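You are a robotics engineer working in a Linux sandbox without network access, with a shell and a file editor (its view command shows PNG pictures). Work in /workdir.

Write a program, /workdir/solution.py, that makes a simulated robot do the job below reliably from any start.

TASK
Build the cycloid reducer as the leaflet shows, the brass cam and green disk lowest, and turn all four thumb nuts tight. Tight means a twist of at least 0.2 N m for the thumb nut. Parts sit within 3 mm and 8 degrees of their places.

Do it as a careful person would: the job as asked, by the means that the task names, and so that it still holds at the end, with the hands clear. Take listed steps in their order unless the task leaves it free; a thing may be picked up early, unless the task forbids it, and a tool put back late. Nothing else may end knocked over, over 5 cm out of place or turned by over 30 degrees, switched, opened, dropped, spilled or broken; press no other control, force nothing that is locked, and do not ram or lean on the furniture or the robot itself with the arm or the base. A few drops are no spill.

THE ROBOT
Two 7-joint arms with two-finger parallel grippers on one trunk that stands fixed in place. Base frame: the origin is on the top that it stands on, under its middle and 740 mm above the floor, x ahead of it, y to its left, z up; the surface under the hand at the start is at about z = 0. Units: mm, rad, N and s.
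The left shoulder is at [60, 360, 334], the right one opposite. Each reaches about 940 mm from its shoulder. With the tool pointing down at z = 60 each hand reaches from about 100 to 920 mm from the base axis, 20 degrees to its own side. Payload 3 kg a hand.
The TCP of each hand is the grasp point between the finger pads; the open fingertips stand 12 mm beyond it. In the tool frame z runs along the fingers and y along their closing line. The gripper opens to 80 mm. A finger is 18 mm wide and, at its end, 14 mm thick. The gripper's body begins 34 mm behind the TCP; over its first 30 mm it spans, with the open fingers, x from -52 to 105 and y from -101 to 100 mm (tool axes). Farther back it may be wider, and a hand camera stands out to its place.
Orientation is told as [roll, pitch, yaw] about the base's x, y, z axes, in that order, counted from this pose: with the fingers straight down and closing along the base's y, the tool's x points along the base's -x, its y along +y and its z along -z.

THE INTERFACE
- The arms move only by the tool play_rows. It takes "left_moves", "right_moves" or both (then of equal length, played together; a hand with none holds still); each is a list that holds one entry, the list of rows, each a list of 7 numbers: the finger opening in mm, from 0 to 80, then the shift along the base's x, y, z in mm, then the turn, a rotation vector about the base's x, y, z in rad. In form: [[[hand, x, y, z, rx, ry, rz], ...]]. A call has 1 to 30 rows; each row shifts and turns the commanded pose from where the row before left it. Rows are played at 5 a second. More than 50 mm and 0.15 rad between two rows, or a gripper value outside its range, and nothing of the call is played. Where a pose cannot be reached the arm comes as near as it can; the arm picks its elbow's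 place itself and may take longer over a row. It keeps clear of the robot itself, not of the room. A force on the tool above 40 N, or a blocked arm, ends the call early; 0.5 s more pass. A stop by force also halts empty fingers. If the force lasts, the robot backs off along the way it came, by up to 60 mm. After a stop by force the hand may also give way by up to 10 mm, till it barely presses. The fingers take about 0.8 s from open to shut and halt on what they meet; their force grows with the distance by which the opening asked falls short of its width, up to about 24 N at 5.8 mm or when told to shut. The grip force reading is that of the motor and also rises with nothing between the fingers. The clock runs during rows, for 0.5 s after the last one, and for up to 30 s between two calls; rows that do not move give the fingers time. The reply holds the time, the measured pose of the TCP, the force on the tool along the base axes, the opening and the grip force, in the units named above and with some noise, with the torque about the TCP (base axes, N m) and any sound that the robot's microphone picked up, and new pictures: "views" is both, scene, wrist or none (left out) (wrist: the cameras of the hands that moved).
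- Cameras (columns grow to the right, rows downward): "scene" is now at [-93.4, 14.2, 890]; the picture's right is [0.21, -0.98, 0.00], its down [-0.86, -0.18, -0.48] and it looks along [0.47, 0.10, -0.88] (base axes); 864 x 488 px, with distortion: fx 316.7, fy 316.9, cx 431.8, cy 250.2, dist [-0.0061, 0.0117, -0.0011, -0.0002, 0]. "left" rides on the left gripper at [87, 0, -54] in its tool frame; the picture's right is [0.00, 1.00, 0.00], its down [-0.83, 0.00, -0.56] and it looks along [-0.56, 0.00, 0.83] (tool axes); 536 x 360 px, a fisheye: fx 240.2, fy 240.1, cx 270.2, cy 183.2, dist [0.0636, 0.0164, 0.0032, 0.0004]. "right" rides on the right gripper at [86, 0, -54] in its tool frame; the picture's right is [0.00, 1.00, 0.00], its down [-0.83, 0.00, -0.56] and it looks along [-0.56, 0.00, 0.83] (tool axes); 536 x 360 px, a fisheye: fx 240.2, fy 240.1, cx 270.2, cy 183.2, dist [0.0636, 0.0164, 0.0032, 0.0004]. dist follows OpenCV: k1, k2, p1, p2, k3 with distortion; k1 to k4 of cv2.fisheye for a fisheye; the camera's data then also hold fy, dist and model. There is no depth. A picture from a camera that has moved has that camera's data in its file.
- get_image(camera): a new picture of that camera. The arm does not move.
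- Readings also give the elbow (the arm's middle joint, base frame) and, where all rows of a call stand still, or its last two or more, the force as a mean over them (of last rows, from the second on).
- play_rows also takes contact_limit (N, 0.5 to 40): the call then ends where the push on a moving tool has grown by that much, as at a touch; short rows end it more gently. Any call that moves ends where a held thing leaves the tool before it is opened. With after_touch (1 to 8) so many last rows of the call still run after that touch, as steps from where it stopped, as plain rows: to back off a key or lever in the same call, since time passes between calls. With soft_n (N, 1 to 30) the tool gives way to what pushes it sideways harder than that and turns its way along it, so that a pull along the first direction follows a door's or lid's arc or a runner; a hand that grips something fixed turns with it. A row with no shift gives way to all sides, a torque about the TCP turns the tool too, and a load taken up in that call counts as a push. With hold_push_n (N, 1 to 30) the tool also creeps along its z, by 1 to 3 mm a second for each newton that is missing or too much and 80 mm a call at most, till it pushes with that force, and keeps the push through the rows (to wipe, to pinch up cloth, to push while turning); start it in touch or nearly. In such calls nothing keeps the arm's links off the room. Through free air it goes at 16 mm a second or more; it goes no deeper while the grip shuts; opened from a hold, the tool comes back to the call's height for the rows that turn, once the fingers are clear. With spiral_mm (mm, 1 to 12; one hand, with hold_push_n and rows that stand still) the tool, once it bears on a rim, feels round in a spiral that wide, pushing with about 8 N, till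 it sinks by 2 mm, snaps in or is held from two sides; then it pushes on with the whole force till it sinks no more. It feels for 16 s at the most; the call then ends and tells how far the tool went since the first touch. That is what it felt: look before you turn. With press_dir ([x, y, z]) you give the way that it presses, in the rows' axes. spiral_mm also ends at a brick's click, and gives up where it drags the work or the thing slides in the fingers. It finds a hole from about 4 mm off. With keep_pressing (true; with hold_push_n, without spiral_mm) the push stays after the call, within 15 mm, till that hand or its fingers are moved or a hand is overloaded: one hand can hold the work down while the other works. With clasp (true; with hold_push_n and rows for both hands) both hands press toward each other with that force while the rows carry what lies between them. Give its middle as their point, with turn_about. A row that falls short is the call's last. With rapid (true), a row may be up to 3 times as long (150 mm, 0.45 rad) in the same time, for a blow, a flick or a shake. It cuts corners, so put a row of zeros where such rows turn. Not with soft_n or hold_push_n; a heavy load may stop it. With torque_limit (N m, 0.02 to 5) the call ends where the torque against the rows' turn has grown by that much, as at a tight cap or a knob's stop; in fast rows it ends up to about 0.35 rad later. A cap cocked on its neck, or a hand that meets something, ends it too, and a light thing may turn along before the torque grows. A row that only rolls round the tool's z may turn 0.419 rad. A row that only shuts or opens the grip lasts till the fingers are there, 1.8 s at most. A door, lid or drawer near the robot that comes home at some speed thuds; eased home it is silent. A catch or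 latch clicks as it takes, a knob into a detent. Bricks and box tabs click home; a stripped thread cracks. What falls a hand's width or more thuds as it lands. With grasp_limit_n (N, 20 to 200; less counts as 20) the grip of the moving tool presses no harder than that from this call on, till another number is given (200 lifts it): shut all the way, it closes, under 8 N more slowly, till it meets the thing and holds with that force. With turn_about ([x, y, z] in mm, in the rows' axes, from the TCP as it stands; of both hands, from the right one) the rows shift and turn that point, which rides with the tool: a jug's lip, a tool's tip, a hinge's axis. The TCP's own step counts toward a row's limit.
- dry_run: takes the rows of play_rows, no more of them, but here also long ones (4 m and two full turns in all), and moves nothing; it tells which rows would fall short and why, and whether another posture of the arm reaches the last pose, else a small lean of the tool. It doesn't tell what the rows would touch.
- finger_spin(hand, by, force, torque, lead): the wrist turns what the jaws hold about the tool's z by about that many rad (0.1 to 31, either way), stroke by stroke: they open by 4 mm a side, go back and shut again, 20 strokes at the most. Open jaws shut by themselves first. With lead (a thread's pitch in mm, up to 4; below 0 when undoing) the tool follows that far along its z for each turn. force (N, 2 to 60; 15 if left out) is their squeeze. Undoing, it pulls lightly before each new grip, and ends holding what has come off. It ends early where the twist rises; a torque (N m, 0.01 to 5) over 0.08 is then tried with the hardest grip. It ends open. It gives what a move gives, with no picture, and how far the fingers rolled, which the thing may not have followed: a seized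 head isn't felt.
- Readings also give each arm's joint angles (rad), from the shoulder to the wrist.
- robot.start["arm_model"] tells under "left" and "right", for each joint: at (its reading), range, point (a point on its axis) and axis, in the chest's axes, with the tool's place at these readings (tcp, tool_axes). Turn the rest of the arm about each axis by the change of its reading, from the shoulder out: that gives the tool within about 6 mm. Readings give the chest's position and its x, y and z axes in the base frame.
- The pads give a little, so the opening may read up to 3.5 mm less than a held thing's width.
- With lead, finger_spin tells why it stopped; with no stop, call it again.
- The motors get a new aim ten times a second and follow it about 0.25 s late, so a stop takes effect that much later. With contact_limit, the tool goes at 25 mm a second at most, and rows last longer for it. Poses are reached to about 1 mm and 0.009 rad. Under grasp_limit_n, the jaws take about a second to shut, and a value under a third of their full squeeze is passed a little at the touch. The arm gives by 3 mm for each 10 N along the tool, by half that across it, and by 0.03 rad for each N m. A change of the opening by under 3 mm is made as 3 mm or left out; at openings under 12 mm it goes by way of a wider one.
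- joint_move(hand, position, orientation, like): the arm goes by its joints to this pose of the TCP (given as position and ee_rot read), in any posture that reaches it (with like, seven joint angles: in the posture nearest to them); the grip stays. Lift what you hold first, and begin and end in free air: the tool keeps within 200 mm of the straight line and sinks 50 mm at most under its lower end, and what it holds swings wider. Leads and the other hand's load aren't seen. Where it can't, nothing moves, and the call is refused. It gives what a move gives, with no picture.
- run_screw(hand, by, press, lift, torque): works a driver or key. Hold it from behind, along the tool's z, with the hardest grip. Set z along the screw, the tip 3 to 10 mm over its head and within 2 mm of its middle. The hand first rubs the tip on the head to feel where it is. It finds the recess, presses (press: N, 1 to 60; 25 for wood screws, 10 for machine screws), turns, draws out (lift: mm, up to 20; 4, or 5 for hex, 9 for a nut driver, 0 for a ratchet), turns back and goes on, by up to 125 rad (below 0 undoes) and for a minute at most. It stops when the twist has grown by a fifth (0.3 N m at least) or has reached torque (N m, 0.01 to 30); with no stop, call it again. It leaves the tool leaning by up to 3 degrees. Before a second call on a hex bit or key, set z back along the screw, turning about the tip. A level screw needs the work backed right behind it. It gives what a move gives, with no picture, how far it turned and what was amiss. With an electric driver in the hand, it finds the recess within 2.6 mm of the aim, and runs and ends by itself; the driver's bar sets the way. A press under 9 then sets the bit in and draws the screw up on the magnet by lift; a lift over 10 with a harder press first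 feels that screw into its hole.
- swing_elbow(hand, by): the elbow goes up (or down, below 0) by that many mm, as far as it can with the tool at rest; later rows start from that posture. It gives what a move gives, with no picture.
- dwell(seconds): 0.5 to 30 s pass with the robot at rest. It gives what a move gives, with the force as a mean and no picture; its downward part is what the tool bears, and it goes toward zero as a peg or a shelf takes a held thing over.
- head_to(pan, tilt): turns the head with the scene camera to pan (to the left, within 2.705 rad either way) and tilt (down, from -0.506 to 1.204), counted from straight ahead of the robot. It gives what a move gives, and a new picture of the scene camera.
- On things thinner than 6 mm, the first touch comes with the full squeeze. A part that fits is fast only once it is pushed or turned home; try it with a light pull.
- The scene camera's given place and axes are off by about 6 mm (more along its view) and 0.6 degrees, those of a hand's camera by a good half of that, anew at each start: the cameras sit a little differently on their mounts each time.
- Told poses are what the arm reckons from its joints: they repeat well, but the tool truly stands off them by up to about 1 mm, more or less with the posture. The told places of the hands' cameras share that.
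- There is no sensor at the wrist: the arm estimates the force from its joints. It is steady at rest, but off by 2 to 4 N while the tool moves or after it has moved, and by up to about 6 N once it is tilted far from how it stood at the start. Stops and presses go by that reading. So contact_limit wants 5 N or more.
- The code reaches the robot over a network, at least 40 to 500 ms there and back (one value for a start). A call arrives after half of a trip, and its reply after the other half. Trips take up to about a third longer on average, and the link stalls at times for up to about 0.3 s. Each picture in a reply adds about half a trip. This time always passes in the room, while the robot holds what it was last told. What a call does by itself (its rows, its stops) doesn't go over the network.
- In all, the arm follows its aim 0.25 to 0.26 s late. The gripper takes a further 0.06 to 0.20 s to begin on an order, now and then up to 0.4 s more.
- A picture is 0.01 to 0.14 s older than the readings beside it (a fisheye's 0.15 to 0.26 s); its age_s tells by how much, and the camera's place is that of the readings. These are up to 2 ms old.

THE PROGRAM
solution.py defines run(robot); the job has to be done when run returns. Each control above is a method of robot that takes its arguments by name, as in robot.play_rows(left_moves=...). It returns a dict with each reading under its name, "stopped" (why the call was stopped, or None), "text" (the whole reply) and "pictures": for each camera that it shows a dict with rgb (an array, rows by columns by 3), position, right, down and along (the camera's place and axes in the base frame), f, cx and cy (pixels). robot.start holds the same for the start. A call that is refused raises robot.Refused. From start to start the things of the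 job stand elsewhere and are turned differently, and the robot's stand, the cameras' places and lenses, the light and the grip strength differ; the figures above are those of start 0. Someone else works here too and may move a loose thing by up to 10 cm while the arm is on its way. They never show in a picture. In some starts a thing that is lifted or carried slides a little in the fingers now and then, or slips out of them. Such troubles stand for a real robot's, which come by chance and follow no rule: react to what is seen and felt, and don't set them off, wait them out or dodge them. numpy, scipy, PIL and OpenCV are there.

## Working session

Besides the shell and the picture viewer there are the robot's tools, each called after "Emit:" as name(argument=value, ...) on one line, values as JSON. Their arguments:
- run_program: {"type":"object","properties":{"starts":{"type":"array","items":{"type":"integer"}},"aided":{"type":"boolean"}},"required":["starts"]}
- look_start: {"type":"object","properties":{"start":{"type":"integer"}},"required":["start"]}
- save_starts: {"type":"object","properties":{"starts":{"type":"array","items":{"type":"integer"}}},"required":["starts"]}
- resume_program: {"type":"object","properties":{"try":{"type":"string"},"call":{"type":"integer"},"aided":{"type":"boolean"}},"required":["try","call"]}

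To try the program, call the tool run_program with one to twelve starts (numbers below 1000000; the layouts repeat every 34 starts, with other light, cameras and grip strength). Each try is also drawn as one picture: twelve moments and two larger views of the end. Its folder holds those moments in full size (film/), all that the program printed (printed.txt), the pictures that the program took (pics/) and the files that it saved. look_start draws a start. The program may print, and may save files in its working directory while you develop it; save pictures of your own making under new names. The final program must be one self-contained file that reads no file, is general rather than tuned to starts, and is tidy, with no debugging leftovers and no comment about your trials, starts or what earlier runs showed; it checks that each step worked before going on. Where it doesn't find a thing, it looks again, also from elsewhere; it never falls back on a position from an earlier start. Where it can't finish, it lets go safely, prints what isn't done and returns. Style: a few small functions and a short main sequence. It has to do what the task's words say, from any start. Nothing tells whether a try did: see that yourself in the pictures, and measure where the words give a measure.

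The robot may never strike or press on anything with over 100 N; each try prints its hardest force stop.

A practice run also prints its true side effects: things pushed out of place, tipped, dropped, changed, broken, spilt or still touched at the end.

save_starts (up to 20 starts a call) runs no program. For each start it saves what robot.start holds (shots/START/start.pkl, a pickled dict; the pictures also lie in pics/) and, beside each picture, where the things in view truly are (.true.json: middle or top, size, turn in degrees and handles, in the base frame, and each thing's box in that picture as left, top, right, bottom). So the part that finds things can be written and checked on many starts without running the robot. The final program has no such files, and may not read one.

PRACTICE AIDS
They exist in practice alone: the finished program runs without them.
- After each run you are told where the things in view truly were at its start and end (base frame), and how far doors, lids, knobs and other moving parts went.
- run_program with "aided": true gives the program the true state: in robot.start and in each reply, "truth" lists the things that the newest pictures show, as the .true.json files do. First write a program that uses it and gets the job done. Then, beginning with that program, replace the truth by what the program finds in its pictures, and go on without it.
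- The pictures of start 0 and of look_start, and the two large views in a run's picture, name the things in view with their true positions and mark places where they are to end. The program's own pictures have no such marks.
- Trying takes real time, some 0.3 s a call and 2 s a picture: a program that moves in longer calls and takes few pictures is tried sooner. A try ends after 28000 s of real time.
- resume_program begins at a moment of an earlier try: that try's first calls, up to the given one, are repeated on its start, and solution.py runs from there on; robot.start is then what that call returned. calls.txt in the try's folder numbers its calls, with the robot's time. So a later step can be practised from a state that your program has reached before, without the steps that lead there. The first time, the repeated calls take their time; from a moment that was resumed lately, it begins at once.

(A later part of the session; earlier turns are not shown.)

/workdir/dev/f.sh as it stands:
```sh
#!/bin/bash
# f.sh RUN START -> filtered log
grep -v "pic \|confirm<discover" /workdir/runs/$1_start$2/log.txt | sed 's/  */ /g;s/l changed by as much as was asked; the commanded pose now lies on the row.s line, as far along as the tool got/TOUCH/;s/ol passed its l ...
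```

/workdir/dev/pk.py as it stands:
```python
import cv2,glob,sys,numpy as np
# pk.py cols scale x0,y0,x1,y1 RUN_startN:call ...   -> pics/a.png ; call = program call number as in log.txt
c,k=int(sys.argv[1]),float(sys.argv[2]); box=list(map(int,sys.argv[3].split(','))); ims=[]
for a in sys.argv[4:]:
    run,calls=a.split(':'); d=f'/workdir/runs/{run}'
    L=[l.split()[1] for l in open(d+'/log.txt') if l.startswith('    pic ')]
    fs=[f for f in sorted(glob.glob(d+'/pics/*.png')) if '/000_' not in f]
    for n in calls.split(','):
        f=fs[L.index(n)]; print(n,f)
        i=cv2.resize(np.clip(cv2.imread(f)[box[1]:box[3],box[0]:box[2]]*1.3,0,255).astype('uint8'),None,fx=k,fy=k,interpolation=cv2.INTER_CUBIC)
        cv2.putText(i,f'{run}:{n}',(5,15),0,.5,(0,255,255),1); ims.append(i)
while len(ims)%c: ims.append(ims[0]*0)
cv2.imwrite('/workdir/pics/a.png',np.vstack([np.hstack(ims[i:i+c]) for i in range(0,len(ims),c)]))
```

```bash
cd /workdir; python3 dev/pk.py 4 1.3 110,90,430,360 039_start3:300,306,310,318,322,327,333,337 039_start44:272,276 039_start2:264,268 >/dev/null
```

```text
(no output)
```

View /workdir/pics/a.png

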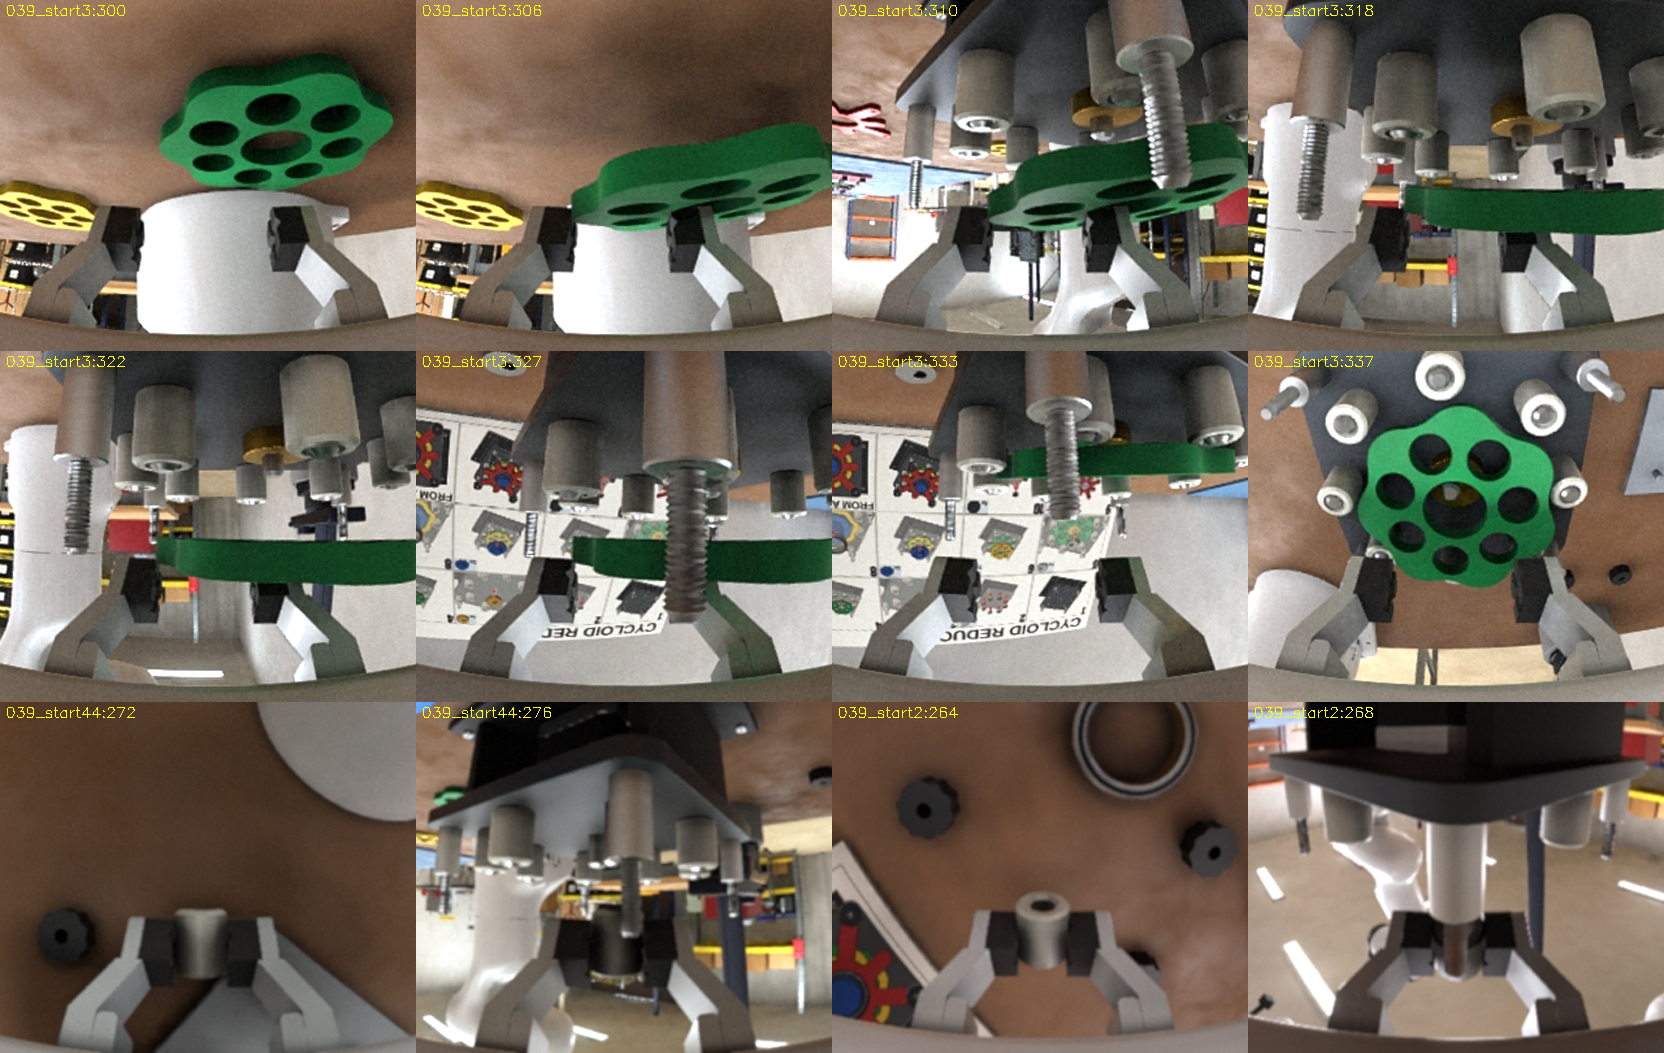

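```bash
cd /workdir
grep -v "pic " runs/039_start35/log.txt | sed 's/  */ /g' | cut -c1-150 | grep -B4 "not quite\|is gone\|did not get" | grep -v "^--\|joint_move\|> install" | head -64; for s in 5 6 59; do echo == $s;  grep -v "pic " runs/039_start$s/log.txt | sed 's/  */ /g' | cut -c1-150 | grep -B3 "not quite\|missed" | grep -v "^--\|joint_move\|> install"; done
```

```text
 > grasp left roller [ 39.5 -170. -0. ] polar [529.2 -92.1 22.7 2.1 -17.6 -18.9] call 221
 feel_to [ 0.6 -0.1 -1.5 -0.1 0.2 -0.2] l [ 50.2 -161.6 53.7] F [-1. 0.2 0.6] w 31.0 el 32 
 fit confirm<close_in roller 0.01 [ 0.1 -0.4 0. 0. 0. -0. ] at [ 40.4 -174.3 -0. ]
!! Trying again: the roller is gone.
 fit check_seat roller 0.89 [ 0.1 0.2 -0.5 0. -0.3 -0.1] at [ 300.9 240. 77.3]
 > grasp left roller [ 414.6 275.1 0. ] polar [370.6 -14. 22.8 14. 14.1 23.6] call 274
 fit confirm<notice roller 0.25 [ 0.2 1.2 0. -0. -0. -0. ] at [ 418.4 277.2 0. ]
!! Trying again: the roller is not quite where it was.
 fit confirm<discover roller 0.27 [ 0.1 -0. -0. -0. 0. 0. ] at [326.6 402.9 -0. ]
 fit confirm<discover roller 0.34 [-0.3 -1.4 0. -0. -0. 0. ] at [ 220.2 82. 0. ]
 > grasp right roller [ 220.2 82. 0. ] polar [469.4 70. 21.9 -13.8 7.4 -12.3] call 283
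 fit confirm<notice roller 0.05 [-0.2 0.2 -0. 0. 0. 0. ] at [ 223.2 86.5 0. ]
!! Trying again: the roller is not quite where it was.
 > grasp right roller [326.7 386.9 -0. ] polar [791.8 70.3 22.7 -14.1 13.3 -22.1] call 292
 fit confirm<notice roller 0.20 [ 0.4 0.3 0. 0. -0. 0. ] at [326.5 391.4 -0. ]
 fit confirm<discover roller 0.20 [-0.4 0.1 0. -0. 0. 0. ] at [ 326.6 391.7 0. ]
 fit confirm<discover roller 0.22 [-0.4 -0.2 0. 0. 0. 0. ] at [ 323.6 374.9 0. ]
!! Trying again: the roller is not quite where it was.
 fit confirm<discover roller 0.68 [-1.4 -2.6 0. -0. -0. -0. ] at [ 133.6 74.1 0. ]
 > grasp right roller [ 133.6 74.1 0. ] polar [440.4 80.4 20. -24.1 -0. 0. ] call 300
 fit confirm<notice roller 0.00 [ 0. 0. 0. -0. 0. 0.] at [ 128.9 77.2 0. ]
 fit confirm<discover lying roller 0.56 [-0.1 -1.1 -0. 0. 0. -0.3] at [ 272.6 159.6 77.8]
!! Trying again: the roller is not quite where it was.
 > grasp right lying roller [ 272.6 159.6 77.8] polar [563.7 67.6 91.3 -87.3 0. -0. ] call 304
 fit confirm<notice lying roller 0.20 [ 0.1 0.5 -0. -0. 0. 0.7] at [ 271.3 155.2 77.8]
 fit confirm<discover roller 0.64 [-0.3 0.4 -0. 0. 0. 0. ] at [295.7 331.7 -0. ]
!! Trying again: the lying roller is not quite where it was.
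 > grasp right roller [295.7 331.7 -0. ] polar [ 730.8 71.2 20. 120.1 0. 0. ] call 310
 fit confirm<notice roller 0.00 [ 0. 0. 0. 0. 0. 0.] at [299.5 330.3 -0. ]
 fit confirm<discover roller 0.12 [-0.1 0.8 -0. -0. 0. -0. ] at [322.9 408.7 -0. ]
 fit confirm<discover roller 0.11 [-0.1 0.5 -0. 0. 0. -0. ] at [323.4 408.3 -0. ]
!! Trying again: the roller is not quite where it was.
 fit confirm<discover roller 0.37 [-1.8 0.1 0. -0. -0. 0. ] at [ 264.2 525. 0. ]
 move FAILED <park r [ 525. -302.6 516.4] F [-2.1 0.6 0.8] w 31.0 el 72 4 (right hand): the arm was blocked (forearm on something outside); the comman
!! Trying again: the right hand did not get to its place.
 > grasp left roller [ 264.2 525. 0. ] polar [263.7 39.4 22.5 106.8 -45.5 24.3] call 323
 feel_to [-0.4 0.5 0.9 0.2 -0. -0.4] l [ 259.6 547. 48.9] F [-0.5 4.6 1. ] w 31.0 el 121 
 fit confirm<close_in roller 0.13 [ 0.4 -0. -0. -0. 0. -0. ] at [264.4 529.5 -0. ]
!! Trying again: the roller is gone.
 > grasp right roller [ 316.6 416.4 9. ] polar [816.9 71.7 30.8 -26.7 4.5 -13.6] call 336
 fit confirm<notice roller 0.13 [ 0.6 0.4 -0. -0. -0. -0. ] at [ 320.2 414. 9. ]
 fit confirm<discover roller 0.22 [-0.3 0.3 0. 0. 0. 0. ] at [ 322.7 400.5 0. ]
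 fit confirm<discover roller 0.21 [ 0.3 -0.5 -0. 0. 0. -0. ] at [321.3 397.7 -0. ]
!! Trying again: the roller is not quite where it was.
 fit confirm<discover roller 0.61 [-3.1 -0.6 0. 0. -0. -0. ] at [ 136.9 51.1 0. ]
 > grasp right roller [ 136.9 51.1 0. ] polar [418.3 79.4 20. 44.3 -0. -0. ] call 345
 fit confirm<notice roller 0.00 [-0. -0. -0. 0. 0. -0.] at [ 135.1 47.3 0. ]
 fit confirm<discover roller 0.17 [-0.7 -0.1 -0. 0. 0. -0. ] at [204.3 -17.8 6. ]
!! Trying again: the roller is not quite where it was.
== 5
 > grasp right steel cam [ 400. -209.9 0. ] polar [371.6 23.8 14.5 -79.3 -0. 0. ] call 362
 fit confirm<notice steel cam 0.29 [-0.3 0.6 0. -0. -0. -1.3] at [ 401. -214.8 0. ]
 fit confirm<discover steel cam 0.81 [ 1.1 1.5 -0. 0. 0. 2. ] at [ 402.4 -222.4 -0. ]
!! Trying again: the steel cam is not quite where it was.
 fit confirm<close_in cover 0.93 [ 0. -0.1 0. 0. -0. 0. ] at [ 469.1 506.4 0. ]
 feel_to [-1.2 0.1 -1.2 -0.4 0.2 -1.2] l [ 506.3 471.5 23.9] F [ 0.8 -0.2 0.8] w 26.0 el 29 
 feel_to [-0.7 -0.1 2.4 -0.5 0.3 -1.1] l [ 506.8 471.3 17.5] F [ 0.9 -1.1 2.1] w 26.0 el 29 l changed by as much as was asked; the commanded pose now 
!! Trying again: the cover was missed.
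== 6
 > grasp right steel cam [149.5 69.1 -0. ] polar [ 438.4 78.2 14.5 -113.8 0. -0. ] call 305
 fit confirm<notice steel cam 0.45 [-0.7 0.3 -0. 0. 0. 1.6] at [150.1 68.6 -0. ]
!! Trying again: the steel cam is not quite where it was.
 > grasp left flange [450.9 -17.1 -0.1] polar [543.2 -44. 43.4 31.3 -0. 0. ] call 376
!! Trying again: the flange is not quite where it was.
== 59
 fit confirm<notice roller 0.10 [ 0.9 1.3 0. -0. 0. -0. ] at [ 427.2 95.1 0. ]
 fit confirm<discover roller 0.25 [ 0.2 0.2 -0. 0. 0. -0. ] at [468.7 -27.7 -0. ]
 fit confirm<discover roller 0.23 [-0.2 -0.5 0. 0. 0. -0. ] at [465.8 -10.4 0. ]
!! Trying again: the roller is not quite where it was.
 > grasp left roller [ 311.5 -123.4 6. ] polar [544.7 -62.5 26. -38.7 -0. -0. ] call 320
 fit confirm<notice roller 0.14 [ 0. -0.7 0. -0. -0. -0. ] at [ 313.8 -119.8 6. ]
 fit confirm<discover lying roller 0.66 [ 0.4 0.2 -0. -0. 0. 0.5] at [ 316.4 -155.1 6. ]
!! Trying again: the roller is not quite where it was.
 reaches NO choose [ 265.8 5.4 94.3] fall short: row 11, 12, 13, 14 (row 11: joint 5, 7 at its end (1 is at the shoulder); short by 40.0 mm and 0.087 
 > grasp right lying roller [ 380. 209.8 0. ] polar [656.1 60.5 13.5 -79.3 -0. 0. ] call 348
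 fit confirm<notice lying roller 0.41 [-0.2 -0.2 -0. 0. -0. 0.1] at [376.3 212.3 -0. ]
!! Trying again: the lying roller is not quite where it was.
```

```bash
cd /workdir; wc -l dev/p*.py; cat dev/build.sh dev/ed.py dev/f.sh dev/lg.sh
```

```text
  318 dev/p1_model.py
  247 dev/p2_vision.py
  145 dev/p3_hand.py
  172 dev/p4_plan.py
  469 dev/p5_bench.py
   18 dev/pads.py
   13 dev/pk.py
   10 dev/plot.py
 1392 total
#!/bin/bash
# usage: dev/build.sh [extra files]  -> solution.py
cd /workdir; cat dev/p[0-9]_*.py "$@" > solution.py; python3 -m py_compile solution.py
def sub(f,a,b):
    f='/workdir/dev/'+{1:'p1_model.py',2:'p2_vision.py',3:'p3_hand.py',4:'p4_plan.py',5:'p5_bench.py'}.get(f,f)
    s=open(f).read(); assert s.count(a)==1,(f,a,s.count(a)); open(f,'w').write(s.replace(a,b))
def between(f,a,z,b):
    # replaces from the start of a up to (not including) z
    f='/workdir/dev/'+{1:'p1_model.py',2:'p2_vision.py',3:'p3_hand.py',4:'p4_plan.py',5:'p5_bench.py'}.get(f,f)
    s=open(f).read(); assert s.count(a)==1,(f,a,s.count(a)); i=s.index(a); j=s.index(z,i+1) if z else len(s); open(f,'w').write(s[:i]+b+s[j:])
#!/bin/bash
# f.sh RUN START -> filtered log
grep -v "pic \|confirm<discover" /workdir/runs/$1_start$2/log.txt | sed 's/  */ /g;s/l changed by as much as was asked; the commanded pose now lies on the row.s line, as far along as the tool got/TOUCH/;s/ol passed its limit at/HIT/;s/(the readings are from after the stop); the commanded pose is now the measured one//;s/2 (\w* hand): it sank and bears again.*/SANK/' | cut -c1-${W:-190}
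#!/bin/bash
# lg.sh RUN START pattern before after maxmatches
grep -v "pic \|confirm<discover" /workdir/runs/$1_start$2/log.txt | grep -m ${6:-2} -B${4:-4} -A${5:-3} -- "$3" | sed 's/  */ /g' | cut -c1-${W:-230}
```

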